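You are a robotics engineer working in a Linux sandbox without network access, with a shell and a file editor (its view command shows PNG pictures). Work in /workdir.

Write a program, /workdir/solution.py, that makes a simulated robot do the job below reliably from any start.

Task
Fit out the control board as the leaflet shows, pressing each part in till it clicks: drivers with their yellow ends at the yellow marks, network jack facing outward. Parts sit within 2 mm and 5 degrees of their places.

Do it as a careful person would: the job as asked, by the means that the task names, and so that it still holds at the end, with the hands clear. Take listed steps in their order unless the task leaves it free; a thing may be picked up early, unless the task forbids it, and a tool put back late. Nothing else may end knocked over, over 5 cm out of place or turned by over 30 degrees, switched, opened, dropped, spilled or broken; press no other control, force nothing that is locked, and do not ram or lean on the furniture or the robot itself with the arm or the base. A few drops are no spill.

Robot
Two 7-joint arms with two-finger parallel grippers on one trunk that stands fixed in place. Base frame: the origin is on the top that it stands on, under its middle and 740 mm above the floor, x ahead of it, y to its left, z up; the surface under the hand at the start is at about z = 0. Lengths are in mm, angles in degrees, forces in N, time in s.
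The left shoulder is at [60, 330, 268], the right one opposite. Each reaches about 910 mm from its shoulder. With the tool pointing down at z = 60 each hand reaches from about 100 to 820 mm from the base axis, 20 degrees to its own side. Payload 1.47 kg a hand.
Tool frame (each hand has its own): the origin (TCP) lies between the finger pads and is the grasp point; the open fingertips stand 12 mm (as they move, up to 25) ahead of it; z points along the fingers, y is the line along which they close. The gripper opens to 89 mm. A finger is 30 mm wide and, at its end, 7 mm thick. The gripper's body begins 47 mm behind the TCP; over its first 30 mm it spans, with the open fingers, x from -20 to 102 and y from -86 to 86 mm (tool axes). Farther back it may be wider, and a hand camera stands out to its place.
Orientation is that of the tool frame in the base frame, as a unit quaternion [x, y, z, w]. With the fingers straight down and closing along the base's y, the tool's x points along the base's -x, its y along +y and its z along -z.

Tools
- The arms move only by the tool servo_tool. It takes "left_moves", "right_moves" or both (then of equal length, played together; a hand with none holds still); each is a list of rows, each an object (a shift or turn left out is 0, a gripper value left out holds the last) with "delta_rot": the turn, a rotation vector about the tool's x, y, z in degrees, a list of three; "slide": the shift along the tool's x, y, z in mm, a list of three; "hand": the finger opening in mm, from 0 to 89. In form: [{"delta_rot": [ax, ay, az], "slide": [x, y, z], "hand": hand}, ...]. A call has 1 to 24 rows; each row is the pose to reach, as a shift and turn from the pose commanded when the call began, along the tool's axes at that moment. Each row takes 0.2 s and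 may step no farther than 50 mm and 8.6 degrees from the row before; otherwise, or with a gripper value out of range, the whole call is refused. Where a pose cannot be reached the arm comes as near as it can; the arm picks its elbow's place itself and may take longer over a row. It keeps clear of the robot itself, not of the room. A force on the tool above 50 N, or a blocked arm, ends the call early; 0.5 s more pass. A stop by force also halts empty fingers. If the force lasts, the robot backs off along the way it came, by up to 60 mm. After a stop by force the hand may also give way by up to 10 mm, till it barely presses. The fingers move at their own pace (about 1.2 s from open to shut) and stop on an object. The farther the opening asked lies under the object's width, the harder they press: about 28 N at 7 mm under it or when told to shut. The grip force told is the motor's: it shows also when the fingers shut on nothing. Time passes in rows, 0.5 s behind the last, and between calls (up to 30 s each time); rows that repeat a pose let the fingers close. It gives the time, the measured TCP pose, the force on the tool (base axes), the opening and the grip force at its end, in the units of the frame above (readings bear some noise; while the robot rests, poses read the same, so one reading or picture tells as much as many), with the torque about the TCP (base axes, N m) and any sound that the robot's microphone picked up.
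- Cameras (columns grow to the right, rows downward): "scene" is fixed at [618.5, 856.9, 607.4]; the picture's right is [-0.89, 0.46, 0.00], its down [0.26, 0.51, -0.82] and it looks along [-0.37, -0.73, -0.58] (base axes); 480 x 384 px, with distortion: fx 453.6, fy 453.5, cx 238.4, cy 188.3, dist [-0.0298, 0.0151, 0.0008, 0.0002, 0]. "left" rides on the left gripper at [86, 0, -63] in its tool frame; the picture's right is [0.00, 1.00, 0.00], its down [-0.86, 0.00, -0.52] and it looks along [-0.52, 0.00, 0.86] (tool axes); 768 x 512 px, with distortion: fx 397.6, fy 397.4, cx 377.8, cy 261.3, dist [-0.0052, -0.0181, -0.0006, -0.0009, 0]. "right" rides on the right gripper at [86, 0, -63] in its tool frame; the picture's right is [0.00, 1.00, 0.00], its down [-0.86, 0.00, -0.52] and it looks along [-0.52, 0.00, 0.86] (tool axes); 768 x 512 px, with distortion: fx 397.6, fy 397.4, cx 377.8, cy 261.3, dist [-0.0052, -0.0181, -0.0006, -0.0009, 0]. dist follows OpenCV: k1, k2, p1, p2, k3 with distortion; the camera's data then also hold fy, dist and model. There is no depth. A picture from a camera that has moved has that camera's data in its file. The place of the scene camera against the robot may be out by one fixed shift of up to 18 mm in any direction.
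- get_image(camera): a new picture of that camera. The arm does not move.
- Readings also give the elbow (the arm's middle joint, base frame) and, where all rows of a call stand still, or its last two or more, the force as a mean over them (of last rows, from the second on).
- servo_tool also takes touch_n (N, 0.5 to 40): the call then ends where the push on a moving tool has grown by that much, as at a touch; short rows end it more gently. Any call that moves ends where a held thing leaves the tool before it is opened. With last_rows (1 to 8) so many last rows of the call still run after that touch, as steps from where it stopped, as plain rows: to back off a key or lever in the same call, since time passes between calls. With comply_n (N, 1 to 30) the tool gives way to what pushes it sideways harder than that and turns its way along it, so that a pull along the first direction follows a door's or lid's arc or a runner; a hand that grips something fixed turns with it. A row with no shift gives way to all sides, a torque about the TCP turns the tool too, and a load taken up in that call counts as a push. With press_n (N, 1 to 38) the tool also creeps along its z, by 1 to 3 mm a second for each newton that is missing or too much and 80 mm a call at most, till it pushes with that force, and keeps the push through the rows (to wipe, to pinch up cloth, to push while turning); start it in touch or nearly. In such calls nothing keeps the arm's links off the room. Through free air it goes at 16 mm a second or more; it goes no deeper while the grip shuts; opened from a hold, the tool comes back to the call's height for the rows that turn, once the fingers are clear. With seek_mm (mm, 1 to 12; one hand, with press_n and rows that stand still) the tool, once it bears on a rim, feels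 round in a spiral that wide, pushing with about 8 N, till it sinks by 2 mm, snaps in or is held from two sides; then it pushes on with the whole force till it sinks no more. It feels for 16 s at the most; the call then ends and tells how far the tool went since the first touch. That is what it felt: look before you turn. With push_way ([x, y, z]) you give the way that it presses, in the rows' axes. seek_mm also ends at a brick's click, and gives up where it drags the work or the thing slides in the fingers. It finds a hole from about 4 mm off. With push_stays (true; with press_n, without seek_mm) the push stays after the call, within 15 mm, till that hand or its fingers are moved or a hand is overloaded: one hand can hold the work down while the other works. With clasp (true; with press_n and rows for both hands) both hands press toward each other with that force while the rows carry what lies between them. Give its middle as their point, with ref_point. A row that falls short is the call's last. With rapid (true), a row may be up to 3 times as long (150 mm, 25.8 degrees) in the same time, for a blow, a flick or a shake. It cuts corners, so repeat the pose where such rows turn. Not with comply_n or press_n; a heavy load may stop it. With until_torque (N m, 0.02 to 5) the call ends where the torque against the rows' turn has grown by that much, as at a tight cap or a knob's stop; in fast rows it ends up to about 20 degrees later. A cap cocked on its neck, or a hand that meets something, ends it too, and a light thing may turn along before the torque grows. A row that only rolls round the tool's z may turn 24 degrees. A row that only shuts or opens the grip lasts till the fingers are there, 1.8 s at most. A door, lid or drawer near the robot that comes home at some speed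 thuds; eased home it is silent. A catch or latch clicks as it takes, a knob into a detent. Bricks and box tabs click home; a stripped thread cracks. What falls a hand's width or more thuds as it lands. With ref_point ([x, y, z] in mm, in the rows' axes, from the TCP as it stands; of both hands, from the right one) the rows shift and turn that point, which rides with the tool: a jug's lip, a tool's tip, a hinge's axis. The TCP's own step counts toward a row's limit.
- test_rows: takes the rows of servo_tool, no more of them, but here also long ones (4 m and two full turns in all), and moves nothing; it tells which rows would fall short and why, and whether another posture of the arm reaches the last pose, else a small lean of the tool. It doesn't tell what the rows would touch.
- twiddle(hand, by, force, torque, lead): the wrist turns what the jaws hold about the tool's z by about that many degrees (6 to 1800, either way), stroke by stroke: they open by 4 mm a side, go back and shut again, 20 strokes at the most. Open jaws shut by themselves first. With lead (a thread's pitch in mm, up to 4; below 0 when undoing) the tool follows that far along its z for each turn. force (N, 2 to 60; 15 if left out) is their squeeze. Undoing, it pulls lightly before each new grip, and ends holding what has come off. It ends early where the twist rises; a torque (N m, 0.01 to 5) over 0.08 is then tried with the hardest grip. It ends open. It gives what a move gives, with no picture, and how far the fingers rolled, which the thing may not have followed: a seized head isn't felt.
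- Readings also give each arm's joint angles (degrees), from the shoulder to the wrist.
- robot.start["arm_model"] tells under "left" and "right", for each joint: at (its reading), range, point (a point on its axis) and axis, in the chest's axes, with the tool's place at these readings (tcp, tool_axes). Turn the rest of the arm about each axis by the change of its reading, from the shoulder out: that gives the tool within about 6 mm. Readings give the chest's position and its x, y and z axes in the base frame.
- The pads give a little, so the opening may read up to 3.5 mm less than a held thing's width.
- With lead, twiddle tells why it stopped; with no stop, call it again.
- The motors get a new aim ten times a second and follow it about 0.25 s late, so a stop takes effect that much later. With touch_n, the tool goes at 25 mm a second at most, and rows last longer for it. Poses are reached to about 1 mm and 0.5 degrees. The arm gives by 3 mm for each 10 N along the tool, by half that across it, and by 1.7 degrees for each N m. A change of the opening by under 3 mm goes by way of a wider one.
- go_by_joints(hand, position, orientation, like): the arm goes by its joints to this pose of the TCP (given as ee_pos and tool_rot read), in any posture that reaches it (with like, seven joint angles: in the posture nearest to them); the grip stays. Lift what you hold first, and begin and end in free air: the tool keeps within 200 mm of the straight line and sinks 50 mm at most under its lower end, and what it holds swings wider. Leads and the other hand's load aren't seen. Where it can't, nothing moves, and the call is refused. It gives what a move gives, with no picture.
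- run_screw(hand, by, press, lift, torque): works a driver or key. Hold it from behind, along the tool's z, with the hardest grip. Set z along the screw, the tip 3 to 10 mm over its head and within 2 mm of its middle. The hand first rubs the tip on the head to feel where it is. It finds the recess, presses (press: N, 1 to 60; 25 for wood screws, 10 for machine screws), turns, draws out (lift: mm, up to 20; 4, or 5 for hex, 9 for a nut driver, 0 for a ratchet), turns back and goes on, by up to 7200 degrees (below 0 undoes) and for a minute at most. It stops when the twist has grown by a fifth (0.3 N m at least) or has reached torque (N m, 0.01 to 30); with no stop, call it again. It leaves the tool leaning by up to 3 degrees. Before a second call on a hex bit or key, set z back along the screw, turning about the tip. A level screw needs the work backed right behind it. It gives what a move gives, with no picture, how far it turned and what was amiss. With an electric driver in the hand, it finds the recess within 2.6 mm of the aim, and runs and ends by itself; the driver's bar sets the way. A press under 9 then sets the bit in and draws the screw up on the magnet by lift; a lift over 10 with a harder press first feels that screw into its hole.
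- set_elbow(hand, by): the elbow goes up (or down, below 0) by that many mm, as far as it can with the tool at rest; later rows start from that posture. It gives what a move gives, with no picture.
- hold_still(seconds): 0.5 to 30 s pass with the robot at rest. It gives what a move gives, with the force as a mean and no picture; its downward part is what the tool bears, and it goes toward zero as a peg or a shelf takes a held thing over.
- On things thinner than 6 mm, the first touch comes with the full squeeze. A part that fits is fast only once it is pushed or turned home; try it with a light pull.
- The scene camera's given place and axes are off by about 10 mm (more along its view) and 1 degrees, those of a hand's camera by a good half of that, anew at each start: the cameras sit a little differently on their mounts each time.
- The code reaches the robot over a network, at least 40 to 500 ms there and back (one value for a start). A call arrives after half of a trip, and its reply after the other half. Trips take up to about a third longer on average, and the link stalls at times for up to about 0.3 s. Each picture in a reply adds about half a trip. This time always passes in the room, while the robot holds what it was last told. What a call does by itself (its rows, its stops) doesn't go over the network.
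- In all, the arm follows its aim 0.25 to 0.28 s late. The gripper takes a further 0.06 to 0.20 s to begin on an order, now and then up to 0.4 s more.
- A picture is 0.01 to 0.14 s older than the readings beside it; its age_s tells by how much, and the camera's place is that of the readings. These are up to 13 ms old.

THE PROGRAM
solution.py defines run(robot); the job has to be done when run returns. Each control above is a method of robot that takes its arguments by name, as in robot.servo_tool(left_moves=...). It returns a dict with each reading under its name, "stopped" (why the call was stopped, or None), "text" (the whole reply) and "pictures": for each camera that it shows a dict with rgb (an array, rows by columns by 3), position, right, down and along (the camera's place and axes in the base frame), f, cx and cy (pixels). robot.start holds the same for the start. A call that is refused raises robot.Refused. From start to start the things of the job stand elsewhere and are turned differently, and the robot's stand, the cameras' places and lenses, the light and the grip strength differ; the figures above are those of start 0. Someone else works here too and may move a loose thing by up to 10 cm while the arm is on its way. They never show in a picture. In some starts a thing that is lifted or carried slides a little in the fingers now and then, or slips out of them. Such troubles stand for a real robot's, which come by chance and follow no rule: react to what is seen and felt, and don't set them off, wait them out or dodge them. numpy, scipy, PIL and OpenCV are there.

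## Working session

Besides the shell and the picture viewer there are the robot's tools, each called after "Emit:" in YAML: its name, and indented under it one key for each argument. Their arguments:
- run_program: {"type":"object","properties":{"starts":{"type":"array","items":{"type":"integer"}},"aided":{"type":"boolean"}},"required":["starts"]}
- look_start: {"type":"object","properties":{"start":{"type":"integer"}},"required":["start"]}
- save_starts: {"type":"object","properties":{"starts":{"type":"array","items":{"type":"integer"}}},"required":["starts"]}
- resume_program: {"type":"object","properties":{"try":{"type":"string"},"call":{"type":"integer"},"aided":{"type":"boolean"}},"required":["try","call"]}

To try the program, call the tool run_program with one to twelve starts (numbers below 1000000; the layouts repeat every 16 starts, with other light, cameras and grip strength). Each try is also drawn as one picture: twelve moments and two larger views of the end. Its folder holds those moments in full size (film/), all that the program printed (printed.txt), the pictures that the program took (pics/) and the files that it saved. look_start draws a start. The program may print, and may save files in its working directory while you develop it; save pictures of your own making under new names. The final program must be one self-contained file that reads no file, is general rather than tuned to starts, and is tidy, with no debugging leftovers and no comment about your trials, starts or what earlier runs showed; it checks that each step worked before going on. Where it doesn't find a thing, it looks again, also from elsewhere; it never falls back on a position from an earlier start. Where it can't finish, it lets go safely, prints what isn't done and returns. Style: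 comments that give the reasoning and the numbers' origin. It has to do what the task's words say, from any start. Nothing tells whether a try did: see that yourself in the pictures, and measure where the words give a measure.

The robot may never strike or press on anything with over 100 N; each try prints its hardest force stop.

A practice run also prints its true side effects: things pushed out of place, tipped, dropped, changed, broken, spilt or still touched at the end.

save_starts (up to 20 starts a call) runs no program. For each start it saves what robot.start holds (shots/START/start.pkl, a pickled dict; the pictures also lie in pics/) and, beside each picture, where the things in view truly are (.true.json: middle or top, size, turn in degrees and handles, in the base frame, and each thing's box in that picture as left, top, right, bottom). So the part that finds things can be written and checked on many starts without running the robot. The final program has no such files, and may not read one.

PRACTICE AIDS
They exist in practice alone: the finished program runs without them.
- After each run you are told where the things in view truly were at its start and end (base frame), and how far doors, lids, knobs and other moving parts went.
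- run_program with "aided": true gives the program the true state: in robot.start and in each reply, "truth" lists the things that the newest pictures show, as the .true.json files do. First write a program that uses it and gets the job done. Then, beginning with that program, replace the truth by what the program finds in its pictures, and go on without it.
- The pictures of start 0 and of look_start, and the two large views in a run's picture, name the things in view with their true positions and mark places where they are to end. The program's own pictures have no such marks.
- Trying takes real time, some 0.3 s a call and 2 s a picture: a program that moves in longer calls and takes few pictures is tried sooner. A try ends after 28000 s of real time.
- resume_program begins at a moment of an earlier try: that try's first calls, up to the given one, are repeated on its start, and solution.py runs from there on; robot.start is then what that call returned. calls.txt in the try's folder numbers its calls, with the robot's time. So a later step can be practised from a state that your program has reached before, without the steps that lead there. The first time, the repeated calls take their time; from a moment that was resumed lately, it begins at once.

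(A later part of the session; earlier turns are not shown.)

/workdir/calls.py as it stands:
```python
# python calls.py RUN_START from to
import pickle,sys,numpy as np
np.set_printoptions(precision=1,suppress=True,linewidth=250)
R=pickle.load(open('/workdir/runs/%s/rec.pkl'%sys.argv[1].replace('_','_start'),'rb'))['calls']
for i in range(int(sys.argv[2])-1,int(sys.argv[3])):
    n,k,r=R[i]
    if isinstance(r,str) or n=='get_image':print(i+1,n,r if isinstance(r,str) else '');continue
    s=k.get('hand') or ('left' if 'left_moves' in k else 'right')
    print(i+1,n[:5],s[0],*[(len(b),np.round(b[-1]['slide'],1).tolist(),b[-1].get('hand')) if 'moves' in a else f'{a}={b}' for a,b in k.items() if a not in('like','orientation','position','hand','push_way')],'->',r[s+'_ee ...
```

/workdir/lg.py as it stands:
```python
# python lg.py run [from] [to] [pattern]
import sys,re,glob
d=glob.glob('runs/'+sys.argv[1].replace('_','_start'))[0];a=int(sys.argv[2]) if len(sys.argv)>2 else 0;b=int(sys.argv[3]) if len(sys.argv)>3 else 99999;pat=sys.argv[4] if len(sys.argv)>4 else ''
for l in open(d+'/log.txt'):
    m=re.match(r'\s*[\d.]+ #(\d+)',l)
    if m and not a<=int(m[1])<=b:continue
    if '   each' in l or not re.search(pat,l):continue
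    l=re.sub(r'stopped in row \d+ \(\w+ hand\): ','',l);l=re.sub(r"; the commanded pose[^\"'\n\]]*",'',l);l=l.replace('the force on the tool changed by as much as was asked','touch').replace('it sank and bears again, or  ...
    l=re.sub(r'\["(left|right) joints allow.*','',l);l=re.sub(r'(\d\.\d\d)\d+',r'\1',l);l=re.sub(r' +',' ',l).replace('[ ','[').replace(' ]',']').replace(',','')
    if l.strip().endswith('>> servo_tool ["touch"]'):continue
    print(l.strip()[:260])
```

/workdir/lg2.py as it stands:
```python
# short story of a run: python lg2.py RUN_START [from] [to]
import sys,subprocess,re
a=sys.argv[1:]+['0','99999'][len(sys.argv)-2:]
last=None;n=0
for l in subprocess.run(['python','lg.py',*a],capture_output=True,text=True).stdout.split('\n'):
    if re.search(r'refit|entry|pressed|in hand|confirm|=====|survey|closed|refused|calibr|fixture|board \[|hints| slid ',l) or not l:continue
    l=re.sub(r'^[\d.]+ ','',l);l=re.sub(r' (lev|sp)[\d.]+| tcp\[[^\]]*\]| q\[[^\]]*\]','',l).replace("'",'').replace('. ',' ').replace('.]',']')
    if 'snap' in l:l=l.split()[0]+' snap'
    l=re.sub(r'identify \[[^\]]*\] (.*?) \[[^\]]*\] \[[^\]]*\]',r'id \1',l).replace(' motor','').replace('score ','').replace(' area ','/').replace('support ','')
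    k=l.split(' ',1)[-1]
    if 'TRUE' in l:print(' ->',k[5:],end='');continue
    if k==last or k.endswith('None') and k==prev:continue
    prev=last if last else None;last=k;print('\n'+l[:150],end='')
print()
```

Emit:
run_program:
  starts: [53,54,55,60,61,62,63,64,65,66,67,68]
  aided: true

```text
start 53: the program ran to its end; ended at 592 s after 326 calls; force stops 0; side effects: board driver on the floor; picture: runs/032_start53/film.png
truly, at the start (base frame, mm): blue motor driver middle [384.0, 237.0, 11.0], turned -131.0 degrees; blue motor driver middle [275.0, 293.0, 11.0], turned -78.0 degrees; blue motor driver middle [509.0, 241.0, 11.0], turned 113.0 degrees; red motor driver middle [470.0, 176.0, 11.0], turned 158.0 degrees; network module middle [381.0, 97.0, 12.0], turned 16.0 degrees; red fuse middle [277.0, 209.0, 18.0], turned -68.0 degrees; blue fuse middle [218.0, 141.0, 18.0], turned -117.0 degrees; fuse cover middle [351.0, 5.0, 13.0], turned -55.0 degrees; terminal block middle [276.0, 0.0, 11.0], turned 154.0 degrees; terminal block middle [337.0, 105.0, 7.0], turned -51.0 degrees; control board leaflet middle [506.0, -64.0, 133.0], turned -135.0 degrees; fuse rack middle [124.0, 18.0, 7.0], turned -135.0 degrees
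truly, at the end (base frame, mm): blue motor driver middle [298.0, 129.0, 29.0], turned -135.0 degrees; blue motor driver middle [319.0, 151.0, 29.0], turned -135.0 degrees; blue motor driver middle [340.0, 172.0, 29.0], turned -135.0 degrees; red motor driver middle [956.0, 956.0, -729.0], turned -6.0 degrees; network module middle [381.0, 97.0, 12.0], turned 16.0 degrees; red fuse middle [269.0, -89.0, 2.0], turned -29.0 degrees; blue fuse middle [213.0, 147.0, 18.0], turned -118.0 degrees; fuse cover middle [351.0, 5.0, 13.0], turned -55.0 degrees; terminal block middle [281.0, -26.0, 7.0], turned -85.0 degrees; terminal block middle [337.0, 105.0, 7.0], turned -51.0 degrees; fuse rack middle [124.0, 18.0, 7.0], turned -135.0 degrees; control board leaflet middle [506.0, -64.0, 133.0], turned -135.0 degrees
Not fitted: red driver, network module, blue fuse, red fuse, fuse cover, terminal block, terminal block (the right arm finds no clear way)

start 54: the program ran to its end; ended at 1368 s after 726 calls; force stops 0; side effects: none; picture: runs/032_start54/film.png
truly, at the start (base frame, mm): blue motor driver middle [522.0, 299.0, 11.0], turned 112.0 degrees; blue motor driver middle [521.0, 153.0, 11.0], turned -120.0 degrees; blue motor driver middle [554.0, 221.0, 11.0], turned 51.0 degrees; red motor driver middle [474.0, 204.0, 11.0], turned -90.0 degrees; network module middle [297.0, 73.0, 12.0], turned 51.0 degrees; red fuse middle [331.0, 320.0, 2.0], turned 163.0 degrees; blue fuse middle [363.0, 298.0, 18.0], turned -47.0 degrees; fuse cover middle [396.0, 104.0, 13.0], turned -118.0 degrees; terminal block middle [259.0, 322.0, 11.0], turned -16.0 degrees; terminal block middle [246.0, 270.0, 11.0], turned 84.0 degrees; control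 board leaflet middle [583.0, -2.0, 133.0], turned -136.0 degrees
truly, at the end (base frame, mm): blue motor driver middle [368.0, 200.0, 29.0], turned -136.0 degrees; blue motor driver middle [411.0, 243.0, 29.0], turned -135.0 degrees; blue motor driver middle [390.0, 221.0, 29.0], turned -135.0 degrees; red motor driver middle [347.0, 179.0, 29.0], turned -135.0 degrees; network module middle [341.0, 243.0, 30.0], turned -135.0 degrees; red fuse middle [382.0, 287.0, 29.0], turned -135.0 degrees; blue fuse middle [368.0, 272.0, 29.0], turned 45.0 degrees; fuse cover middle [375.0, 280.0, 29.0], turned -135.0 degrees; terminal block middle [284.0, 198.0, 28.0], turned -135.0 degrees; terminal block middle [305.0, 219.0, 28.0], turned -135.0 degrees

start 55: the program ran to its end; ended at 1519 s after 770 calls; force stops 0; side effects: none; picture: runs/032_start55/film.png
truly, at the start (base frame, mm): blue motor driver middle [420.0, 440.0, 11.0], turned 69.0 degrees; blue motor driver middle [304.0, 319.0, 11.0], turned -146.0 degrees; blue motor driver middle [482.0, 314.0, 11.0], turned -100.0 degrees; red motor driver middle [452.0, 275.0, 11.0], turned -129.0 degrees; network module middle [245.0, 405.0, 12.0], turned 13.0 degrees; red fuse middle [287.0, 147.0, 18.0], turned -17.0 degrees; blue fuse middle [370.0, 181.0, 18.0], turned -114.0 degrees; fuse cover middle [188.0, -103.0, 13.0], turned 129.0 degrees; terminal block middle [241.0, 1.0, 11.0], turned -5.0 degrees; terminal block middle [122.0, 166.0, 11.0], turned -135.0 degrees; control board leaflet middle [520.0, -37.0, 133.0], turned -138.0 degrees; fuse rack middle [124.0, 18.0, 7.0], turned -135.0 degrees
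truly, at the end (base frame, mm): 
Not fitted: fuse cover, terminal block, terminal block (the hands find no place to meet)

start 60: the program ran to its end; ended at 746 s after 483 calls; force stops 0; side effects: none; picture: runs/032_start60/film.png
truly, at the start (base frame, mm): blue motor driver middle [433.0, 381.0, 11.0], turned 40.0 degrees; blue motor driver middle [359.0, 466.0, 11.0], turned -64.0 degrees; blue motor driver middle [501.0, 449.0, 11.0], turned -64.0 degrees; red motor driver middle [557.0, 328.0, 11.0], turned 120.0 degrees; network module middle [516.0, 296.0, 12.0], turned 167.0 degrees; red fuse middle [356.0, 294.0, 18.0], turned -143.0 degrees; fuse cover middle [207.0, -39.0, 13.0], turned -52.0 degrees; terminal block middle [429.0, 121.0, 11.0], turned 45.0 degrees; terminal block middle [272.0, 53.0, 11.0], turned -81.0 degrees; control board leaflet middle [539.0, -35.0, 133.0], turned -133.0 degrees; fuse rack middle [194.0, 88.0, 7.0], turned -135.0 degrees
truly, at the end (base frame, mm): blue motor driver middle [411.0, 243.0, 29.0], turned -135.0 degrees; blue motor driver middle [390.0, 221.0, 29.0], turned -135.0 degrees; blue motor driver middle [368.0, 200.0, 29.0], turned -135.0 degrees; red motor driver middle [347.0, 179.0, 29.0], turned -135.0 degrees; network module middle [341.0, 243.0, 29.0], turned -135.0 degrees; red fuse middle [382.0, 287.0, 28.0], turned -135.0 degrees; blue fuse middle [368.0, 273.0, 28.0], turned -135.0 degrees; fuse cover middle [375.0, 280.0, 29.0], turned -134.0 degrees; terminal block middle [284.0, 198.0, 28.0], turned -135.0 degrees; terminal block middle [305.0, 219.0, 28.0], turned -135.0 degrees; control board leaflet middle [539.0, -35.0, 133.0], turned -133.0 degrees

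start 61: the program ran to its end; ended at 944 s after 510 calls; force stops 0; side effects: none; picture: runs/032_start61/film.png
truly, at the start (base frame, mm): blue motor driver middle [498.0, 254.0, 11.0], turned 1.0 degrees; blue motor driver middle [273.0, 277.0, 11.0], turned -57.0 degrees; blue motor driver middle [534.0, 215.0, 11.0], turned 63.0 degrees; red motor driver middle [472.0, 217.0, 11.0], turned 36.0 degrees; network module middle [317.0, 67.0, 12.0], turned 135.0 degrees; red fuse middle [200.0, 31.0, 2.0], turned 36.0 degrees; fuse cover middle [387.0, 49.0, 13.0], turned -154.0 degrees; terminal block middle [173.0, -88.0, 11.0], turned 101.0 degrees; terminal block middle [99.0, -147.0, 11.0], turned -10.0 degrees; control board leaflet middle [536.0, -31.0, 133.0], turned -136.0 degrees
truly, at the end (base frame, mm): blue motor driver middle [319.0, 151.0, 29.0], turned -135.0 degrees; blue motor driver middle [298.0, 129.0, 29.0], turned -135.0 degrees; blue motor driver middle [340.0, 172.0, 29.0], turned -135.0 degrees; red motor driver middle [276.0, 108.0, 29.0], turned -135.0 degrees; network module middle [270.0, 172.0, 29.0], turned -135.0 degrees; red fuse middle [311.0, 216.0, 28.0], turned -135.0 degrees; blue fuse middle [297.0, 202.0, 29.0], turned 45.0 degrees; fuse cover middle [304.0, 209.0, 29.0], turned 45.0 degrees; terminal block middle [235.0, 148.0, 28.0], turned -135.0 degrees; terminal block middle [214.0, 127.0, 28.0], turned -135.0 degrees; control board leaflet middle [536.0, -31.0, 133.0], turned -136.0 degrees

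start 62: the program ran to its end; ended at 1434 s after 827 calls; force stops 0; side effects: none; picture: runs/032_start62/film.png
truly, at the start (base frame, mm): blue motor driver middle [522.0, 440.0, 11.0], turned 9.0 degrees; blue motor driver middle [470.0, 325.0, 11.0], turned -66.0 degrees; blue motor driver middle [535.0, 334.0, 11.0], turned -147.0 degrees; red motor driver middle [558.0, 256.0, 11.0], turned -121.0 degrees; network module middle [472.0, 494.0, 12.0], turned 68.0 degrees; red fuse middle [191.0, 32.0, 2.0], turned 85.0 degrees; blue fuse middle [484.0, 168.0, 2.0], turned -174.0 degrees; fuse cover middle [108.0, 217.0, 13.0], turned 9.0 degrees; terminal block middle [428.0, 101.0, 11.0], turned 102.0 degrees; terminal block middle [293.0, 324.0, 11.0], turned 107.0 degrees; control board leaflet middle [537.0, -40.0, 133.0], turned -137.0 degrees; fuse rack middle [176.0, 108.0, 7.0], turned -112.0 degrees
truly, at the end (base frame, mm): blue motor driver middle [368.0, 200.0, 29.0], turned -135.0 degrees; blue motor driver middle [411.0, 243.0, 29.0], turned -135.0 degrees; blue motor driver middle [390.0, 221.0, 29.0], turned -135.0 degrees; red motor driver middle [347.0, 179.0, 29.0], turned -135.0 degrees; network module middle [341.0, 243.0, 29.0], turned -135.0 degrees; red fuse middle [191.0, 32.0, 2.0], turned 85.0 degrees; blue fuse middle [352.0, 427.0, 9.0], turned 37.0 degrees; fuse cover middle [108.0, 217.0, 13.0], turned 9.0 degrees; terminal block middle [428.0, 101.0, 11.0], turned 102.0 degrees; terminal block middle [293.0, 324.0, 11.0], turned 107.0 degrees; control board leaflet middle [537.0, -40.0, 133.0], turned -137.0 degrees
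Not fitted: blue fuse, red fuse, fuse cover, terminal block, terminal block (the left hand did not arrive: stopped in row 4 (left hand): the force on the tool changed by as much as was asked; the commanded pose now lies on the row's line, as far along as the tool got)

start 63: the program ran to its end; ended at 807 s after 477 calls; force stops 0; side effects: none; picture: runs/032_start63/film.png
truly, at the start (base frame, mm): blue motor driver middle [629.0, 331.0, 11.0], turned -104.0 degrees; blue motor driver middle [374.0, 414.0, 11.0], turned 38.0 degrees; blue motor driver middle [529.0, 479.0, 11.0], turned 3.0 degrees; red motor driver middle [603.0, 274.0, 11.0], turned 123.0 degrees; network module middle [491.0, 210.0, 12.0], turned 48.0 degrees; red fuse middle [295.0, 162.0, 18.0], turned -28.0 degrees; blue fuse middle [238.0, 277.0, 2.0], turned 13.0 degrees; terminal block middle [44.0, 98.0, 11.0], turned -83.0 degrees; terminal block middle [89.0, 44.0, 11.0], turned -71.0 degrees; control board leaflet middle [539.0, 15.0, 133.0], turned -132.0 degrees; fuse rack middle [194.0, 88.0, 7.0], turned -135.0 degrees
truly, at the end (base frame, mm): blue motor driver middle [390.0, 221.0, 29.0], turned -135.0 degrees; blue motor driver middle [411.0, 243.0, 29.0], turned -135.0 degrees; blue motor driver middle [368.0, 200.0, 29.0], turned -135.0 degrees; red motor driver middle [347.0, 179.0, 29.0], turned -135.0 degrees; network module middle [341.0, 243.0, 29.0], turned -135.0 degrees; red fuse middle [382.0, 287.0, 29.0], turned 45.0 degrees; blue fuse middle [368.0, 273.0, 29.0], turned 45.0 degrees; fuse cover middle [375.0, 280.0, 29.0], turned 45.0 degrees; terminal block middle [284.0, 198.0, 28.0], turned -135.0 degrees; terminal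 block middle [305.0, 219.0, 28.0], turned -135.0 degrees; control board leaflet middle [539.0, 15.0, 133.0], turned -132.0 degrees

start 64: the program ran to its end; ended at 773 s after 488 calls; force stops 0; side effects: none; picture: runs/032_start64/film.png
truly, at the start (base frame, mm): blue motor driver middle [485.0, 362.0, 11.0], turned -51.0 degrees; blue motor driver middle [264.0, 372.0, 11.0], turned -111.0 degrees; blue motor driver middle [612.0, 310.0, 11.0], turned -2.0 degrees; red motor driver middle [453.0, 208.0, 11.0], turned 85.0 degrees; network module middle [405.0, 165.0, 12.0], turned 40.0 degrees; red fuse middle [218.0, 269.0, 2.0], turned -104.0 degrees; blue fuse middle [274.0, 286.0, 2.0], turned 57.0 degrees; fuse cover middle [466.0, 129.0, 13.0], turned 66.0 degrees; terminal block middle [72.0, 107.0, 11.0], turned -111.0 degrees; terminal block middle [323.0, 33.0, 11.0], turned 110.0 degrees; control board leaflet middle [564.0, 23.0, 133.0], turned -134.0 degrees; fuse rack middle [194.0, 88.0, 7.0], turned -135.0 degrees
truly, at the end (base frame, mm): blue motor driver middle [368.0, 200.0, 29.0], turned -135.0 degrees; blue motor driver middle [411.0, 243.0, 29.0], turned -135.0 degrees; blue motor driver middle [390.0, 221.0, 29.0], turned -135.0 degrees; red motor driver middle [347.0, 179.0, 29.0], turned -135.0 degrees; network module middle [341.0, 243.0, 29.0], turned -135.0 degrees; red fuse middle [382.0, 287.0, 28.0], turned 45.0 degrees; blue fuse middle [367.0, 273.0, 29.0], turned 45.0 degrees; fuse cover middle [375.0, 280.0, 29.0], turned -135.0 degrees; terminal block middle [284.0, 198.0, 28.0], turned -135.0 degrees; terminal block middle [305.0, 219.0, 28.0], turned -135.0 degrees

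start 65: the program ran to its end; ended at 501 s after 230 calls; force stops 0; side effects: board driver on the floor; picture: runs/032_start65/film.png
truly, at the start (base frame, mm): blue motor driver middle [452.0, 512.0, 11.0], turned 69.0 degrees; blue motor driver middle [414.0, 321.0, 11.0], turned 98.0 degrees; blue motor driver middle [578.0, 197.0, 11.0], turned -42.0 degrees; red motor driver middle [506.0, 330.0, 11.0], turned -149.0 degrees; network module middle [454.0, 113.0, 12.0], turned 101.0 degrees; red fuse middle [402.0, 60.0, 2.0], turned 98.0 degrees; blue fuse middle [407.0, 151.0, 2.0], turned -60.0 degrees; fuse cover middle [293.0, -48.0, 13.0], turned -28.0 degrees; terminal block middle [221.0, 350.0, 11.0], turned -6.0 degrees; terminal block middle [528.0, 217.0, 11.0], turned -162.0 degrees; control board leaflet middle [572.0, 1.0, 133.0], turned -135.0 degrees; fuse rack middle [194.0, 88.0, 7.0], turned -135.0 degrees
truly, at the end (base frame, mm): blue motor driver middle [627.0, 1124.0, -730.0], turned -79.0 degrees; blue motor driver middle [390.0, 221.0, 29.0], turned -135.0 degrees; blue motor driver middle [411.0, 243.0, 29.0], turned -135.0 degrees; red motor driver middle [506.0, 330.0, 11.0], turned -149.0 degrees; network module middle [454.0, 113.0, 12.0], turned 101.0 degrees; red fuse middle [402.0, 60.0, 2.0], turned 98.0 degrees; blue fuse middle [407.0, 151.0, 2.0], turned -60.0 degrees; fuse cover middle [293.0, -48.0, 13.0], turned -28.0 degrees; terminal block middle [221.0, 350.0, 11.0], turned -6.0 degrees; terminal block middle [528.0, 217.0, 11.0], turned -162.0 degrees; fuse rack middle [194.0, 88.0, 7.0], turned -135.0 degrees; ring gear middle [-223.0, -202.0, 11.0], turned -132.0 degrees
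Not fitted: blue driver, red driver, network module, blue fuse, red fuse, fuse cover, terminal block, terminal block (the right arm finds no clear way)

start 66: the program ran to its end; ended at 1270 s after 622 calls; force stops 0; side effects: none; picture: runs/032_start66/film.png
truly, at the start (base frame, mm): blue motor driver middle [558.0, 325.0, 11.0], turned -3.0 degrees; red motor driver middle [571.0, 269.0, 11.0], turned -169.0 degrees; network module middle [502.0, 390.0, 12.0], turned -35.0 degrees; red fuse middle [559.0, 206.0, 2.0], turned 173.0 degrees; blue fuse middle [423.0, 48.0, 2.0], turned -30.0 degrees; terminal block middle [465.0, 151.0, 11.0], turned -20.0 degrees; terminal block middle [321.0, -4.0, 11.0], turned -155.0 degrees; control board leaflet middle [572.0, 1.0, 133.0], turned -135.0 degrees
truly, at the end (base frame, mm): blue motor driver middle [368.0, 200.0, 29.0], turned -135.0 degrees; blue motor driver middle [411.0, 243.0, 29.0], turned -135.0 degrees; blue motor driver middle [390.0, 221.0, 29.0], turned -135.0 degrees; red motor driver middle [347.0, 179.0, 29.0], turned -135.0 degrees; network module middle [341.0, 243.0, 30.0], turned -135.0 degrees; red fuse middle [382.0, 287.0, 28.0], turned -135.0 degrees; blue fuse middle [367.0, 273.0, 28.0], turned 46.0 degrees; fuse cover middle [375.0, 280.0, 29.0], turned -135.0 degrees; terminal block middle [305.0, 219.0, 28.0], turned -135.0 degrees; terminal block middle [284.0, 198.0, 28.0], turned -135.0 degrees

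start 67: the program ran to its end; ended at 1008 s after 609 calls; force stops 0; side effects: none; picture: runs/032_start67/film.png
truly, at the start (base frame, mm): blue motor driver middle [454.0, 416.0, 11.0], turned -4.0 degrees; blue motor driver middle [502.0, 340.0, 11.0], turned 78.0 degrees; blue motor driver middle [485.0, 290.0, 11.0], turned -162.0 degrees; red motor driver middle [561.0, 287.0, 11.0], turned -13.0 degrees; network module middle [366.0, 547.0, 12.0], turned 71.0 degrees; red fuse middle [246.0, -103.0, 2.0], turned -67.0 degrees; blue fuse middle [390.0, 11.0, 2.0], turned -12.0 degrees; fuse cover middle [434.0, 92.0, 13.0], turned -67.0 degrees; terminal block middle [238.0, 268.0, 11.0], turned -99.0 degrees; terminal block middle [385.0, 117.0, 11.0], turned -35.0 degrees; control board leaflet middle [561.0, -27.0, 133.0], turned -135.0 degrees; fuse rack middle [194.0, 88.0, 7.0], turned -135.0 degrees
truly, at the end (base frame, mm): blue motor driver middle [368.0, 200.0, 29.0], turned -135.0 degrees; blue motor driver middle [390.0, 221.0, 29.0], turned -135.0 degrees; blue motor driver middle [411.0, 243.0, 29.0], turned -135.0 degrees; red motor driver middle [347.0, 179.0, 29.0], turned -135.0 degrees; network module middle [341.0, 243.0, 29.0], turned -135.0 degrees; red fuse middle [382.0, 287.0, 28.0], turned 45.0 degrees; blue fuse middle [368.0, 273.0, 28.0], turned -135.0 degrees; fuse cover middle [375.0, 280.0, 29.0], turned 45.0 degrees; terminal block middle [284.0, 198.0, 28.0], turned -135.0 degrees; terminal block middle [305.0, 219.0, 28.0], turned -135.0 degrees; control board leaflet middle [561.0, -27.0, 133.0], turned -135.0 degrees

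start 68: the program ran to its end; ended at 1238 s after 667 calls; force stops 0; side effects: none; picture: runs/032_start68/film.png
truly, at the start (base frame, mm): blue motor driver middle [572.0, 487.0, 11.0], turned 150.0 degrees; blue motor driver middle [327.0, 434.0, 11.0], turned 174.0 degrees; blue motor driver middle [584.0, 366.0, 11.0], turned 38.0 degrees; red motor driver middle [293.0, 371.0, 11.0], turned -127.0 degrees; network module middle [392.0, 147.0, 12.0], turned 16.0 degrees; red fuse middle [192.0, 283.0, 2.0], turned 74.0 degrees; blue fuse middle [90.0, 60.0, 2.0], turned -64.0 degrees; fuse cover middle [510.0, 259.0, 13.0], turned 81.0 degrees; terminal block middle [278.0, 128.0, 8.0], turned 46.0 degrees; terminal block middle [359.0, 90.0, 11.0], turned 104.0 degrees; control board leaflet middle [554.0, -2.0, 133.0], turned -134.0 degrees; fuse rack middle [240.0, 76.0, 7.0], turned -128.0 degrees
truly, at the end (base frame, mm): blue motor driver middle [390.0, 221.0, 29.0], turned -135.0 degrees; blue motor driver middle [368.0, 200.0, 29.0], turned -135.0 degrees; blue motor driver middle [411.0, 243.0, 29.0], turned -135.0 degrees; red motor driver middle [347.0, 179.0, 29.0], turned -135.0 degrees; network module middle [341.0, 243.0, 31.0], turned -134.0 degrees; red fuse middle [382.0, 287.0, 29.0], turned -135.0 degrees; blue fuse middle [368.0, 273.0, 29.0], turned -135.0 degrees; fuse cover middle [375.0, 280.0, 29.0], turned -135.0 degrees; terminal block middle [305.0, 219.0, 28.0], turned -135.0 degrees; terminal block middle [284.0, 198.0, 28.0], turned -135.0 degrees; control board leaflet middle [554.0, -2.0, 133.0], turned -134.0 degrees
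```

```bash
cd /workdir; for r in 032_53 032_65; do echo == $r; python lg2.py $r | cut -c1-170 | grep -v "nothing at" | tail -22 | head -14; done
```

```text
== 032_53
#187 id terminal block 634/735 0.72 -> found terminal block [281.0 -26.0 7.0] off 0.7 tilt 90/90 yaw -85/-85
#187 plan blue driver (7.7 r c1.8 w20.4 a49 b5.1 tilt0  l c2.8 w14.0 a88 b8.7 tilt0 )
#214 snap
#223 id red fuse 677/604 0.84 -> found red fuse [269.0 -89.0 2.0] off 0.5 tilt 88/88 yaw -29/151
#227 id red driver 886/782 0.68 -> found red driver [470.0 176.0 11.0] off 0.5 tilt 0/0 yaw 158/158
#227 plan red driver (3.2 r c0.8 w14.0 a131 b10.2 tilt0  r c2.4 w14.0 a131 b10.2 tilt0 )
#235 STRESS drop red driver [61 -38.44 52.81]
#236 TROUBLE the red driver slipped out
#252 id red driver 524/578 0.58 -> found red driver [205.0 65.0 11.0] off 0.9 tilt 180/180 yaw 83/-94
#252 plan red driver (8.2 l c1.4 w13.4 a92 b4.7 tilt0  r c2.6 w20.4 a58 b5.2 tilt0 )
#256 TROUBLE the red driver is no longer where it was
#260 id red driver 520/511 0.81 -> found red driver [205.0 65.0 11.0] off 0.3 tilt 180/180 yaw 83/83
#260 plan red driver (8.4 r c1.4 w13.4 a92 b4.7 tilt0  l c2.7 w20.4 a58 b5.2 tilt0 )
#275 no meeting [134.54 16.79 0 164.82 -66.89 104.85 -86.42] [39.88 19.29 0 118.07 58.66 96.49 -141.06]
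== 032_65
#78 TROUBLE something has changed next to the blue driver
#82 id blue driver 510/625 0.51 -> found blue driver [427.0 307.0 11.0] off 1.8 tilt 82/93 yaw -78/-69
#82 plan blue driver (5.4 l c1.8 w14.1 a29 b6.0 tilt0  l c3.7 w14.1 a29 b6.0 tilt0 )
#102 snap
#105 plan blue driver (7.0 l c1.7 w13.4 a46 b5.0 tilt0  r c2.6 w20.4 a58 b5.2 tilt0 )
#125 >> servo_tool [right hand out of reach approached as far as the arm can: row 6 (row 6: the arm would meet the other arm; short by 13.0 mm and 2.0
#125 TROUBLE the right hand did not arrive: it fell short
#142 id blue driver 602/599 0.78 -> found blue driver [301.0 68.0 11.0] off 0.3 tilt 180/180 yaw -150/-149
#142 plan blue driver (8.3 r c0.8 w20.4 a70 b7.8 tilt0  l c3.3 w14.0 a58 b6.3 tilt0 )
#152 no meeting [130.57 13.93 0 165.12 -75.13 96.45 -88.98] [34.76 27.58 0 123.67 60.8 98.13 -153.06]
#152 no meeting [136.82 15.81 0 160.79 -63.37 100.72 -86.93] [40.46 26.11 0 120.17 59.83 98.06 -144.76]
#152 TROUBLE the hands find no place to meet
#162 id blue driver 532/518 0.83 -> found blue driver [312.0 50.0 11.0] off 1.3 tilt 180/180 yaw -61/-61
#162 plan blue driver None
```

```bash
cd /workdir && echo == 55; python lg2.py 032_55 300 | cut -c1-190 | head -24;  echo == 62; python lg2.py 032_62 400 | cut -c1-190 | tail -50 | head -28
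```

```text
== 55

#303 id blue fuse 544/552 0.89 -> found blue fuse [129.0 208.0 2.0] off 0.4 tilt 88/88 yaw 51/51
#303 id terminal block 642/673 0.85 -> found terminal block [122.0 166.0 11.0] off 0.3 tilt 0/0 yaw -135/-136
#303 plan blue fuse (11.7 r c6.0 w18.4 a24 b3.1 tilt0  l c3.0 w4.7 a83 b4.1 tilt0 )
#303 shift blue fuse r c4.2 w19.0 a14 b2.8 tilt25 r c0.8 w19.0 a14 b2.8 tilt25
#325 id blue fuse 599/566 0.91 -> found blue fuse [324.0 21.0 2.0] off 0.9 tilt 88/88 yaw -90/-90
#325 plan blue fuse (7.4 l c2.8 w18.4 a14 b3.0 tilt0  r c2.1 w4.7 a128 b6.5 tilt0 )
#365 snap
#368 plan red fuse (4.8 r c2.0 w4.7 a119 b6.2 tilt0 [12 14 0] r c2.8 w4.7 a119 b6.2 tilt0 )
#382 STRESS drop red fuse [79.8 67.06 46.4]
#383 TROUBLE the red fuse slipped out
#387 nothing at [273.3 44.54 9]
#391 id red fuse 318/345 0.82 -> found red fuse [296.0 22.0 9.0] off 0.5 tilt 88/88 yaw 33/-146
#395 id terminal block 608/622 0.73 -> found terminal block [241.0 1.0 11.0] off 0.2 tilt 0/0 yaw -5/-5
#395 plan red fuse (7.4 r c2.0 w0.8 a41 b5.7 tilt0  l c2.4 w4.7 a182 b9.7 tilt0 )
#422 snap
#431 id fuse cover 1686/2374 0.66 -> found fuse cover [188.0 -103.0 13.0] off 0.6 tilt 0/0 yaw 129/-51
#431 plan fuse cover (2.4 l c0.7 w27.5 a420 b13.5 tilt0  l c1.7 w27.5 a420 b13.5 tilt0 )
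#442 STRESS drop fuse cover [-78.68 -47.18 47.59]
#443 TROUBLE the fuse cover slipped out
#447 nothing at [305.01 238.17 30.6]
#451 id fuse cover 2091/2356 0.85 -> found fuse cover [350.0 382.0 14.0] off 0.8 tilt 90/90 yaw 42/43
#451 plan fuse cover (4.9 l c0.9 w35.6 a319 b12.7 tilt7  r c1.7 w27.5 a420 b13.5 tilt0 )
#482 >> servo_tool [the right tool went since the first touch: [0.7 -0.5 -0.4]]
== 62
#402 id network module 315/1080 0.11 -> REJECTED fuse rack [176.0 108.0 7.0] off 54.0 tilt 0/0 yaw -112/0
#406 id blue fuse 219/559 0.33 -> REJECTED fuse rack [176.0 108.0 7.0] off 53.0 tilt 0/0 yaw -112/0
#410 nothing at [173.57 54.36 8.8]
#412 nothing at [132.96 131.66 14.34]
#423 id blue fuse 177/597 0.27 -> REJECTED blue fuse [352.0 427.0 9.0] off 5.0 tilt 88/0 yaw 37/0
#454 id blue fuse 256/477 0.33 -> REJECTED control board leaflet [537.0 -40.0 133.0] off 255.6 tilt 0/0 yaw -137/0
#459 TROUBLE no blue fuse is to be found
#473 id blue fuse 161/572 0.25 -> REJECTED blue fuse [352.0 427.0 9.0] off 6.6 tilt 88/0 yaw 37/0
#496 id blue fuse 186/583 0.39 -> REJECTED blue fuse [352.0 427.0 9.0] off 9.5 tilt 88/0 yaw 37/0
#502 TROUBLE no blue fuse is to be found
#513 id network module 226/1042 0.36 -> REJECTED blue fuse [352.0 427.0 9.0] off 12.4 tilt 88/0 yaw 37/0
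#519 id blue fuse 233/446 0.46 -> found blue fuse [352.0 427.0 9.0] off 17.0 tilt 88/72 yaw 37/-150
#523 id blue fuse 160/586 0.43 -> REJECTED blue fuse [352.0 427.0 9.0] off 7.0 tilt 88/0 yaw 37/0
#523 plan blue fuse (9.6 l c4.1 w18.4 a8 b2.5 tilt4  r c3.3 w4.7 a83 b4.1 tilt0 )
#523 shift blue fuse l c1.3 w19.0 a49 b6.6 tilt4 l c0.6 w19.0 a49 b6.6 tilt16
#532 >> servo_tool ["touchs line as far along as the tool got"]
#532 TROUBLE the left hand did not arrive: touchs line as far along as the tool got
#537 id blue fuse 183/586 0.10 -> REJECTED blue fuse [352.0 427.0 9.0] off 12.5 tilt 88/0 yaw 37/0
#545 id blue fuse 165/573 0.36 -> REJECTED blue fuse [352.0 427.0 9.0] off 4.2 tilt 88/0 yaw 37/0
#564 id blue fuse 209/486 0.36 -> REJECTED blue fuse [352.0 427.0 9.0] off 6.8 tilt 88/0 yaw 37/0
#585 id blue fuse 233/590 0.34 -> REJECTED blue fuse [352.0 427.0 9.0] off 11.6 tilt 88/0 yaw 37/0
#604 TROUBLE no blue fuse is to be found
#615 id blue fuse 227/421 0.31 -> REJECTED blue fuse [352.0 427.0 9.0] off 11.1 tilt 88/0 yaw 37/0
#621 id blue fuse 204/456 0.42 -> found blue fuse [352.0 427.0 9.0] off 11.4 tilt 88/74 yaw 37/-154
#621 plan blue fuse None
#621 shift blue fuse l c1.2 w19.0 a51 b6.6 tilt0 l c0.6 w19.0 a51 b6.6 tilt14
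#623 TROUBLE the blue fuse is no longer where it was
#627 id blue fuse 217/594 0.32 -> REJECTED blue fuse [352.0 427.0 9.0] off 2.7 tilt 88/0 yaw 37/0
```

```bash
cd /workdir && python lg2.py 032_53 274 | cut -c1-220 | head; python calls.py 032_53 268 300 | grep -v get_im | cut -c1-230;  echo; python lg2.py 032_65 162 | cut -c1-220|head -12; python calls.py 032_65 170 200 | grep -v get_im | cut -c1-230
```

```text
#275 no meeting [134.54 16.79 0 164.82 -66.89 104.85 -86.42] [39.88 19.29 0 118.07 58.66 96.49 -141.06]
#275 TROUBLE the hands find no place to meet
#285 id red driver 531/533 0.60 -> found red driver [219.0 -43.0 11.0] off 0.8 tilt 180/180 yaw 180/1
#285 plan red driver (8.4 r c0.7 w20.4 a70 b7.8 tilt0  l c3.3 w14.0 a58 b6.3 tilt0 )
#310 TROUBLE the right arm finds no clear way
#324 >> servo_tool ["touchs line as far along as the tool got"]
#325 >> servo_tool [heard: thud thud thud]
#326 TROUBLE the right arm finds no clear way
#326 END cpu 127 mem 237
268 servo r (2, [-0.1, -0.3, 0.0], None) touch_n=8 -> [205.4, 64.7, 42.3] F [-0.1, 0.4, -0.2] 23.5 [ 71  11  -1 139   0  30  77] 
269 servo r (2, [-0.1, -0.1, 0.2], None) touch_n=8 -> [205.4, 65.3, 42.0] F [-0.2, -0.1, -0.5] 23.5 [ 71  11  -1 139   1  30  76] 
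270 servo r (2, [-0.1, 0.3, 0.0], None) touch_n=8 -> [205.5, 65.3, 42.0] F [-0.2, 0.6, 0.7] 23.5 [ 71  11  -1 139   1  30  76] 
271 servo r (2, [-0.1, 0.3, 0.0], None) touch_n=8 -> [205.5, 65.3, 42.0] F [0.3, -0.4, 0.0] 23.5 [ 71  11  -1 139   1  30  76] 
272 servo r (2, [-0.1, 0.3, 0.0], None) touch_n=8 -> [204.2, 64.3, 42.3] F [-0.1, 0.7, 0.2] 23.5 [ 71  10  -1 139   0  30  77] 
273 servo r (2, [0.0, 0.0, 0.0], 5.4) -> [204.2, 64.4, 42.4] F [0.1, 0.2, 0.0] 14.2 [ 71  10  -1 139   0  30  77] 
274 servo r (4, [0.0, 0.0, -12.0], None) touch_n=14 -> [204.4, 65.0, 54.1] F [0.4, 0.0, 0.1] 14.2 [ 71   9  -1 139   0  32  77] 
275 servo r (2, [0.0, 0.0, -33.0], None) -> [204.6, 64.0, 87.6] F [-0.4, 1.5, 0.7] 14.2 [ 71   4  -1 138   0  38  77] 
276 hold_ r seconds=1 -> [204.9, 64.1, 87.5] F [-0.8, -0.4, 0.0] 14.2 [ 71   4  -1 138   0  38  77] 
277 go_by r -> [219.8, -43.3, 88.0] F [-0.6, -0.3, -0.1] 14.2 [ 62 -13  -1 156   0  36 -29] 
279 servo r (5, [0.4, -0.0, 45.3], None) touch_n=3 -> [219.3, -43.5, 42.7] F [0.0, 0.2, -0.4] 14.2 [ 62  -4  -1 158   0  26 -29] 
280 servo r (2, [0.0, 0.0, 0.0], 23.4) -> [219.3, -43.5, 42.7] F [-0.8, -0.9, -0.6] 23.0 [ 62  -4  -1 158   0  26 -29] 
281 servo r (2, [0.0, 0.0, -55.0], None) -> [220.1, -43.7, 98.7] F [-0.2, -0.2, -0.4] 23.0 [ 61 -15   0 156   0  38 -29] 
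282 go_by r -> [220.6, -30.5, 108.3] F [0.0, 0.2, -0.6] 23.0 [ 62 -14   0 153   0  40 -28] 
284 go_by r -> [208.2, -45.1, 107.9] F [-0.6, -0.5, 0.5] 23.0 [  62  -17    0  157    0   41 -133] 
286 go_by r -> [220.5, -42.1, 87.7] F [0.3, 0.3, -0.6] 23.0 [  60  -12    1  156    1   36 -121] 
288 servo r (2, [0.0, -0.0, 31.0], 30.4) -> [220.6, -42.3, 56.7] F [0.0, 0.0, -0.5] 30.0 [  59   -6    1  157    1   29 -121] 
289 servo r (4, [0.0, 0.0, 24.0], None) touch_n=8 -> [220.4, -42.5, 33.1] F [-0.5, -0.1, -0.3] 30.0 [  59   -2    2  158    0   24 -121] 
290 servo r (2, [0.0, 0.0, 0.0], 12.399999999999999) -> [220.3, -42.5, 33.2] F [-0.5, -1.2, -0.2] 20.4 [  59   -2    2  158    0   24 -121] 
291 servo r (4, [0.0, -0.0, -12.0], None) touch_n=14 -> [220.3, -42.8, 45.1] F [-0.5, -0.7, 0.2] 20.4 [  59   -4    2  158    0   26 -121] 
292 servo r (2, [0.0, -0.0, -33.0], None) -> [220.3, -43.0, 77.8] F [-0.8, 0.1, 1.0] 20.4 [  59  -11    2  157    1   34 -121] 
293 go_by r -> [220.5, -42.5, 147.8] F [0.0, -0.4, 0.2] 20.4 [  59  -21    2  152    1   49 -121] 
294 go_by r -> [243.4, -139.5, 184.1] F [0.9, -0.9, -0.2] 20.4 [109  16   3 166 -70 106 -86] 
295 go_by r -> [166.4, -88.5, 183.5] F [-0.3, 0.0, 0.3] 20.4 [129  16   3 166 -70 106 -86] 
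297 go_by l -> [487.7, 285.4, 289.3] F [0.1, -0.1, 0.4] 19.9 [ 35   8 -43  99  22  96 -67] 
298 go_by l -> [264.7, -50.8, 202.9] F [-0.4, 1.1, 0.5] 19.9 [  33   25    0  109   53  103 -141] 


#162 id blue driver 532/518 0.83 -> found blue driver [312.0 50.0 11.0] off 1.3 tilt 180/180 yaw -61/-61
#162 plan blue driver None
#162 shift blue driver r c0.7 w15.3 a156 b7.8 tilt0 r c0.0 w15.3 a156 b7.8 tilt0
#175 >> servo_tool ["touchs line as far along as the tool got"]
#181 id blue driver 601/534 0.81 -> found blue driver [206.0 -57.0 11.0] off 0.4 tilt 180/180 yaw -120/-119
#181 plan blue driver (8.2 r c0.7 w20.4 a70 b7.8 tilt0  l c3.3 w14.0 a58 b6.3 tilt0 )
#214 TROUBLE the right arm finds no clear way
#229 >> servo_tool [heard: thud thud]
#230 TROUBLE the right arm finds no clear way
#230 END cpu 172 mem 242
170 servo r (2, [0.0, 0.0, 0.0], 7.300000000000001) -> [310.1, 49.7, 33.1] F [-0.2, 0.0, -0.6] 15.3 [ 55  17   2 132  -1  31  29] 
171 servo r (4, [0.0, -0.0, -12.0], None) touch_n=14 -> [310.5, 49.3, 45.4] F [0.1, 0.1, -0.2] 15.3 [ 55  15   2 132  -1  33  29] 
172 servo r (2, [0.0, -0.0, -33.0], None) -> [310.2, 49.4, 77.8] F [0.2, -0.1, 0.1] 15.3 [ 55  11   2 131  -1  38  29] 
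173 go_by r -> [202.9, -54.7, 78.2] F [0.6, -0.4, -0.2] 15.3 [ 60 -14   3 160   1  34  92] 
175 servo r (5, [0.2, 0.0, 45.3], None) touch_n=3 -> [203.6, -55.6, 33.3] F [0.4, -0.2, -0.2] 15.3 [ 59  -5   3 162   2  23  91] ght hand): the force on the tool changed by as muc
176 servo r (2, [0.0, 0.0, 0.0], 25.3) -> [203.6, -55.6, 33.3] F [-0.2, -0.1, 0.4] 25.5 [ 59  -5   3 162   2  23  91] 
177 servo r (2, [0.0, 0.0, -55.0], None) -> [203.4, -55.6, 89.3] F [-0.1, 0.4, -0.2] 25.5 [ 59 -17   4 160   2  36  90] 
178 go_by r -> [217.0, -62.6, 108.0] F [0.2, 0.5, 0.2] 25.5 [ 57 -20   3 159   1  41  89] 
180 go_by r -> [209.0, -44.8, 107.4] F [0.7, -0.4, 0.8] 25.5 [ 62 -17   0 156   0  41 -13] 
182 go_by r -> [207.2, -53.9, 88.3] F [0.0, 0.3, 0.0] 25.5 [ 60 -16   2 159   1  37   1] 
184 servo r (2, [-0.0, 0.0, 31.0], 30.4) -> [207.4, -54.6, 55.7] F [0.2, -0.5, -0.6] 30.7 [ 59  -9   3 160   1  29   1] 
185 servo r (2, [0.5, -0.0, -0.8], 30.4) -> [207.8, -53.8, 57.0] F [-0.2, 0.7, 0.2] 30.7 [ 59 -10   3 160   1  29   1] 
186 servo r (4, [0.0, 0.0, 24.0], None) touch_n=8 -> [207.7, -53.7, 34.2] F [0.0, 0.0, -0.3] 30.7 [ 59  -4   3 161   1  24   1] 
187 servo r (2, [-0.1, 0.1, 0.9], None) touch_n=8 -> [207.3, -53.6, 32.5] F [0.2, 0.0, -0.3] 30.7 [ 59  -4   3 161   1  23   1] 
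188 servo r (2, [-0.0, 0.3, -0.2], None) touch_n=8 -> [208.4, -54.2, 32.9] F [-0.2, 0.4, 0.4] 30.6 [ 59  -4   3 161   0  23   1] 
189 servo r (2, [0.0, 0.0, 0.0], 12.399999999999999) -> [208.3, -54.3, 32.8] F [1.1, -0.8, -0.4] 20.2 [ 59  -4   3 161   0  23   1] 
190 servo r (4, [0.0, -0.0, -12.0], None) touch_n=14 -> [208.5, -53.4, 45.4] F [0.0, 0.3, 0.0] 20.2 [ 59  -7   3 160   1  26   1] 
191 servo r (2, [0.0, -0.0, -33.0], None) -> [208.2, -53.8, 79.0] F [0.1, -0.5, -0.5] 20.2 [ 59 -14   3 159   1  35   0] 
192 go_by r -> [160.8, -142.2, 199.0] F [0.6, 0.2, 0.0] 20.2 [ 57 -56   4 163   4  72  -2] 
193 go_by_joints it found no way there; nothing moved
194 go_by r -> [165.8, -206.7, 151.4] F [0.0, 0.2, -0.9] 20.2 [ 95 -26   5 164 -30  88 -49] 
195 go_by r -> [132.9, -84.3, 203.0] F [0.3, 0.4, 0.1] 20.2 [128   4  10 164 -64 105 -95] 
196 go_by r -> [133.3, -84.2, 163.0] F [-1.0, 0.7, -0.6] 20.2 [133  16   4 161 -64 102 -87] 
198 go_by l -> [475.4, 275.3, 271.1] F [0.2, 0.0, 0.2] 23.1 [ 38  10 -45 101  23  98  22] 
199 go_by l -> [233.3, -45.4, 170.6] F [0.7, 0.1, 0.2] 23.1 [ 34  30   0 112  55 103  37] 
```

```bash
cd /workdir && python calls.py 032_53 301 326 | grep -v get_im | cut -c1-150;  echo; python calls.py 032_65 210 230 | grep -v get_im | cut -c1-150; python calls.py 032_65 120 126 | grep -v get_im | cut -c1-150
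```

```text
301 servo l (2, [-0.0, 1.9, 30.3], 22.0) -> [237.5, -59.8, 194.1] F [-0.2, 0.3, 0.0] 21.7 [  34   23    2  115   56   98 -142] 
302 servo l (4, [0.0, 0.0, 24.0], None) touch_n=8 -> [216.3, -69.1, 187.7] F [0.4, 0.2, -0.2] 21.7 [  36   22    3  117   57   95 -142] 
303 servo l (2, [0.1, 0.3, 0.0], None) touch_n=8 -> [216.0, -68.6, 187.9] F [0.0, 0.0, 0.3] 21.7 [  36   21    3  118   58   95 -142] 
304 servo l (2, [0.0, -0.1, 0.0], None) touch_n=8 -> [216.1, -68.9, 188.4] F [0.2, 0.5, 0.3] 21.7 [  36   22    3  118   57   95 -142] 
305 servo l (2, [-0.3, 0.1, 0.1], None) touch_n=8 -> [216.0, -68.7, 187.9] F [0.3, 0.0, -0.4] 21.7 [  36   21    3  118   57   95 -142] 
306 servo l (2, [0.0, 0.0, 0.0], 6.0) -> [216.1, -68.8, 187.9] F [-0.1, -0.1, -1.1] 14.2 [  36   21    3  118   57   95 -142] 
307 servo r (2, [0.0, 0.0, 0.0], 27.4) -> [166.8, -88.5, 183.5] F [-0.1, 0.6, 0.7] 27.4 [129  16   3 166 -70 106 -86] 
308 servo r (2, [-0.0, -0.0, -55.0], None) -> [117.4, -108.2, 168.8] F [-0.2, 0.1, -0.5] 27.4 [134  22  10 160 -58 108 -84] 
309 go_by l -> [490.7, 268.3, 255.8] F [-0.6, 1.3, -0.4] 14.2 [ 35  10 -43 104  28  92 -71] 
310 go_by l -> [330.1, 716.2, 391.9] F [-0.4, 0.2, -0.4] 14.2 [ 39 -10 -86  90 -10  91   8] 
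311 hold_ r seconds=1 -> [117.7, -108.1, 168.8] F [-0.8, 0.0, -0.7] 27.4 [133  22  10 160 -58 108 -84] 
312 hold_ r seconds=1 -> [117.7, -108.1, 168.8] F [0.1, 0.6, -0.2] 27.4 [133  22  10 160 -58 108 -84] 
313 hold_ r seconds=1 -> [117.7, -108.1, 168.8] F [0.0, 0.7, 0.3] 27.4 [133  22  10 160 -58 108 -84] 
314 hold_ r seconds=1 -> [117.7, -108.1, 168.8] F [0.0, 1.0, 0.8] 27.4 [133  22  10 160 -58 108 -84] 
315 hold_ r seconds=1 -> [117.7, -108.1, 168.8] F [-0.4, -0.1, -0.1] 27.4 [133  22  10 160 -58 108 -84] 
316 hold_ r seconds=1 -> [117.7, -108.1, 168.8] F [-0.2, 0.7, -0.7] 27.4 [133  22  10 160 -58 108 -84] 
317 hold_ r seconds=1 -> [117.7, -108.1, 168.8] F [0.8, -0.3, -0.4] 27.4 [133  22  10 160 -58 108 -84] 
318 hold_ r seconds=1 -> [117.7, -108.1, 168.8] F [0.1, 0.5, 0.4] 27.4 [133  22  10 160 -58 108 -84] 
319 hold_ r seconds=1 -> [117.7, -108.1, 168.8] F [0.1, 0.4, -0.3] 27.4 [133  22  10 160 -58 108 -84] 
320 hold_ r seconds=1 -> [117.7, -108.1, 168.8] F [-0.2, 0.0, 1.5] 27.4 [133  22  10 160 -58 108 -84] 
321 hold_ r seconds=1 -> [117.7, -108.1, 168.8] F [-0.3, -0.1, -0.4] 27.4 [133  22  10 160 -58 108 -84] 
322 hold_ r seconds=1 -> [117.7, -108.1, 168.8] F [-0.3, -0.2, 0.3] 27.4 [133  22  10 160 -58 108 -84] 
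323 hold_ r seconds=1 -> [117.7, -108.1, 168.8] F [-0.3, 0.6, 0.6] 27.4 [133  22  10 160 -58 108 -84] 
324 servo l (15, [-0.9, 0.3, 351.6], None) touch_n=3 -> [330.2, 714.2, 41.1] F [-1.4, -0.3, 0.8] 14.2 [  70  -31 -124  126  -40   42   28] eft hand): 
325 servo l (2, [0.0, 0.0, 0.0], 24.0) -> [330.2, 714.2, 41.1] F [0.0, 0.2, 0.2] 24.3 [  70  -31 -124  126  -40   42   28] 
326 servo l (2, [0.0, 0.0, -55.0], None) -> [329.8, 714.5, 95.8] F [0.7, 1.0, 0.0] 24.3 [  62  -25 -115  126  -32   48   23] 

210 servo l (2, [0.0, 0.0, 0.0], 6.0) -> [182.0, -63.1, 161.1] F [-0.8, 0.5, -0.3] 13.7 [ 38  27   3 119  58  97  36] 
211 servo r (2, [0.0, 0.0, 0.0], 27.4) -> [133.1, -84.7, 162.7] F [-0.4, 1.2, -0.2] 27.6 [133  16   4 161 -64 102 -87] 
212 servo r (2, [-0.0, 0.0, -55.0], None) -> [81.4, -103.0, 154.4] F [0.0, -0.8, -0.4] 27.6 [137  20  10 155 -54 105 -86] 
213 go_by l -> [479.7, 255.8, 234.9] F [0.1, 0.3, -0.7] 13.7 [ 37  13 -44 105  29  94  18] 
214 go_by l -> [329.1, 715.6, 391.9] F [0.6, 0.8, -0.9] 13.7 [ 36   3 -93  90   3  90  -3] 
215 hold_ r seconds=1 -> [82.1, -103.1, 154.6] F [0.0, -0.7, 0.8] 27.6 [137  20  10 155 -54 105 -86] 
216 hold_ r seconds=1 -> [82.1, -103.1, 154.6] F [-1.3, 1.5, -0.8] 27.6 [137  20  10 155 -54 105 -86] 
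217 hold_ r seconds=1 -> [82.1, -103.1, 154.6] F [-0.5, 0.5, 0.1] 27.6 [137  20  10 155 -54 105 -86] 
218 hold_ r seconds=1 -> [82.1, -103.1, 154.6] F [1.2, 0.2, -0.8] 27.6 [137  20  10 155 -54 105 -86] 
219 hold_ r seconds=1 -> [82.1, -103.1, 154.6] F [0.5, 1.0, 0.2] 27.6 [137  20  10 155 -54 105 -86] 
220 hold_ r seconds=1 -> [82.1, -103.1, 154.6] F [0.3, 0.2, 0.6] 27.6 [137  20  10 155 -54 105 -86] 
221 hold_ r seconds=1 -> [82.1, -103.1, 154.6] F [-0.4, 0.0, 0.3] 27.6 [137  20  10 155 -54 105 -86] 
222 hold_ r seconds=1 -> [82.1, -103.1, 154.6] F [-0.9, 0.1, 0.1] 27.6 [137  20  10 155 -54 105 -86] 
223 hold_ r seconds=1 -> [82.1, -103.1, 154.6] F [0.0, -0.2, 0.2] 27.6 [137  20  10 155 -54 105 -86] 
224 hold_ r seconds=1 -> [82.1, -103.1, 154.6] F [-0.7, 0.2, -1.1] 27.6 [137  20  10 155 -54 105 -86] 
225 hold_ r seconds=1 -> [82.1, -103.1, 154.6] F [0.4, -0.2, -0.2] 27.6 [137  20  10 155 -54 105 -86] 
226 hold_ r seconds=1 -> [82.1, -103.1, 154.6] F [0.4, -0.5, -0.3] 27.6 [137  20  10 155 -54 105 -86] 
227 hold_ r seconds=1 -> [82.1, -103.1, 154.6] F [-0.4, 0.5, 0.4] 27.6 [137  20  10 155 -54 105 -86] 
228 servo l (15, [0.3, -0.6, 351.5], None) touch_n=3 -> [330.0, 715.5, 41.4] F [-0.5, 0.2, 0.3] 13.7 [ -4  29 -52 126  36  41 -26] 
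229 servo l (2, [0.0, 0.0, 0.0], 24.0) -> [330.1, 715.5, 41.4] F [0.1, 0.9, 0.4] 24.6 [ -4  29 -52 126  36  41 -26] 
230 servo l (2, [0.0, 0.0, -55.0], None) -> [329.7, 715.9, 94.4] F [-0.1, -0.5, 0.0] 24.6 [  4  23 -61 126  28  46 -21] 
121 go_by_joints it found no way there; nothing moved
122 go_by r -> [383.1, 46.2, 346.7] F [-0.3, -0.6, 0.0] 29.6 [ 52  -6   3 108 -14  67 -18] 
123 go_by_joints it found no way there; nothing moved
124 servo r (24, [191.3, -133.8, 78.4], None) -> [319.3, 264.0, 251.4] F [-0.6, -0.4, 0.1] 29.6 [ 61  19  12  97 -31  46 -30] 
125 servo r (6, [61.1, -25.6, 23.7], None) -> [288.0, 304.7, 226.4] F [-0.2, -0.2, -1.0] 29.6 [ 64  25  13  94 -35  42 -32] 
126 hold_ r seconds=1 -> [288.1, 304.7, 226.3] F [0.3, 0.4, 0.3] 29.6 [ 64  25  13  94 -35  42 -32] 
```

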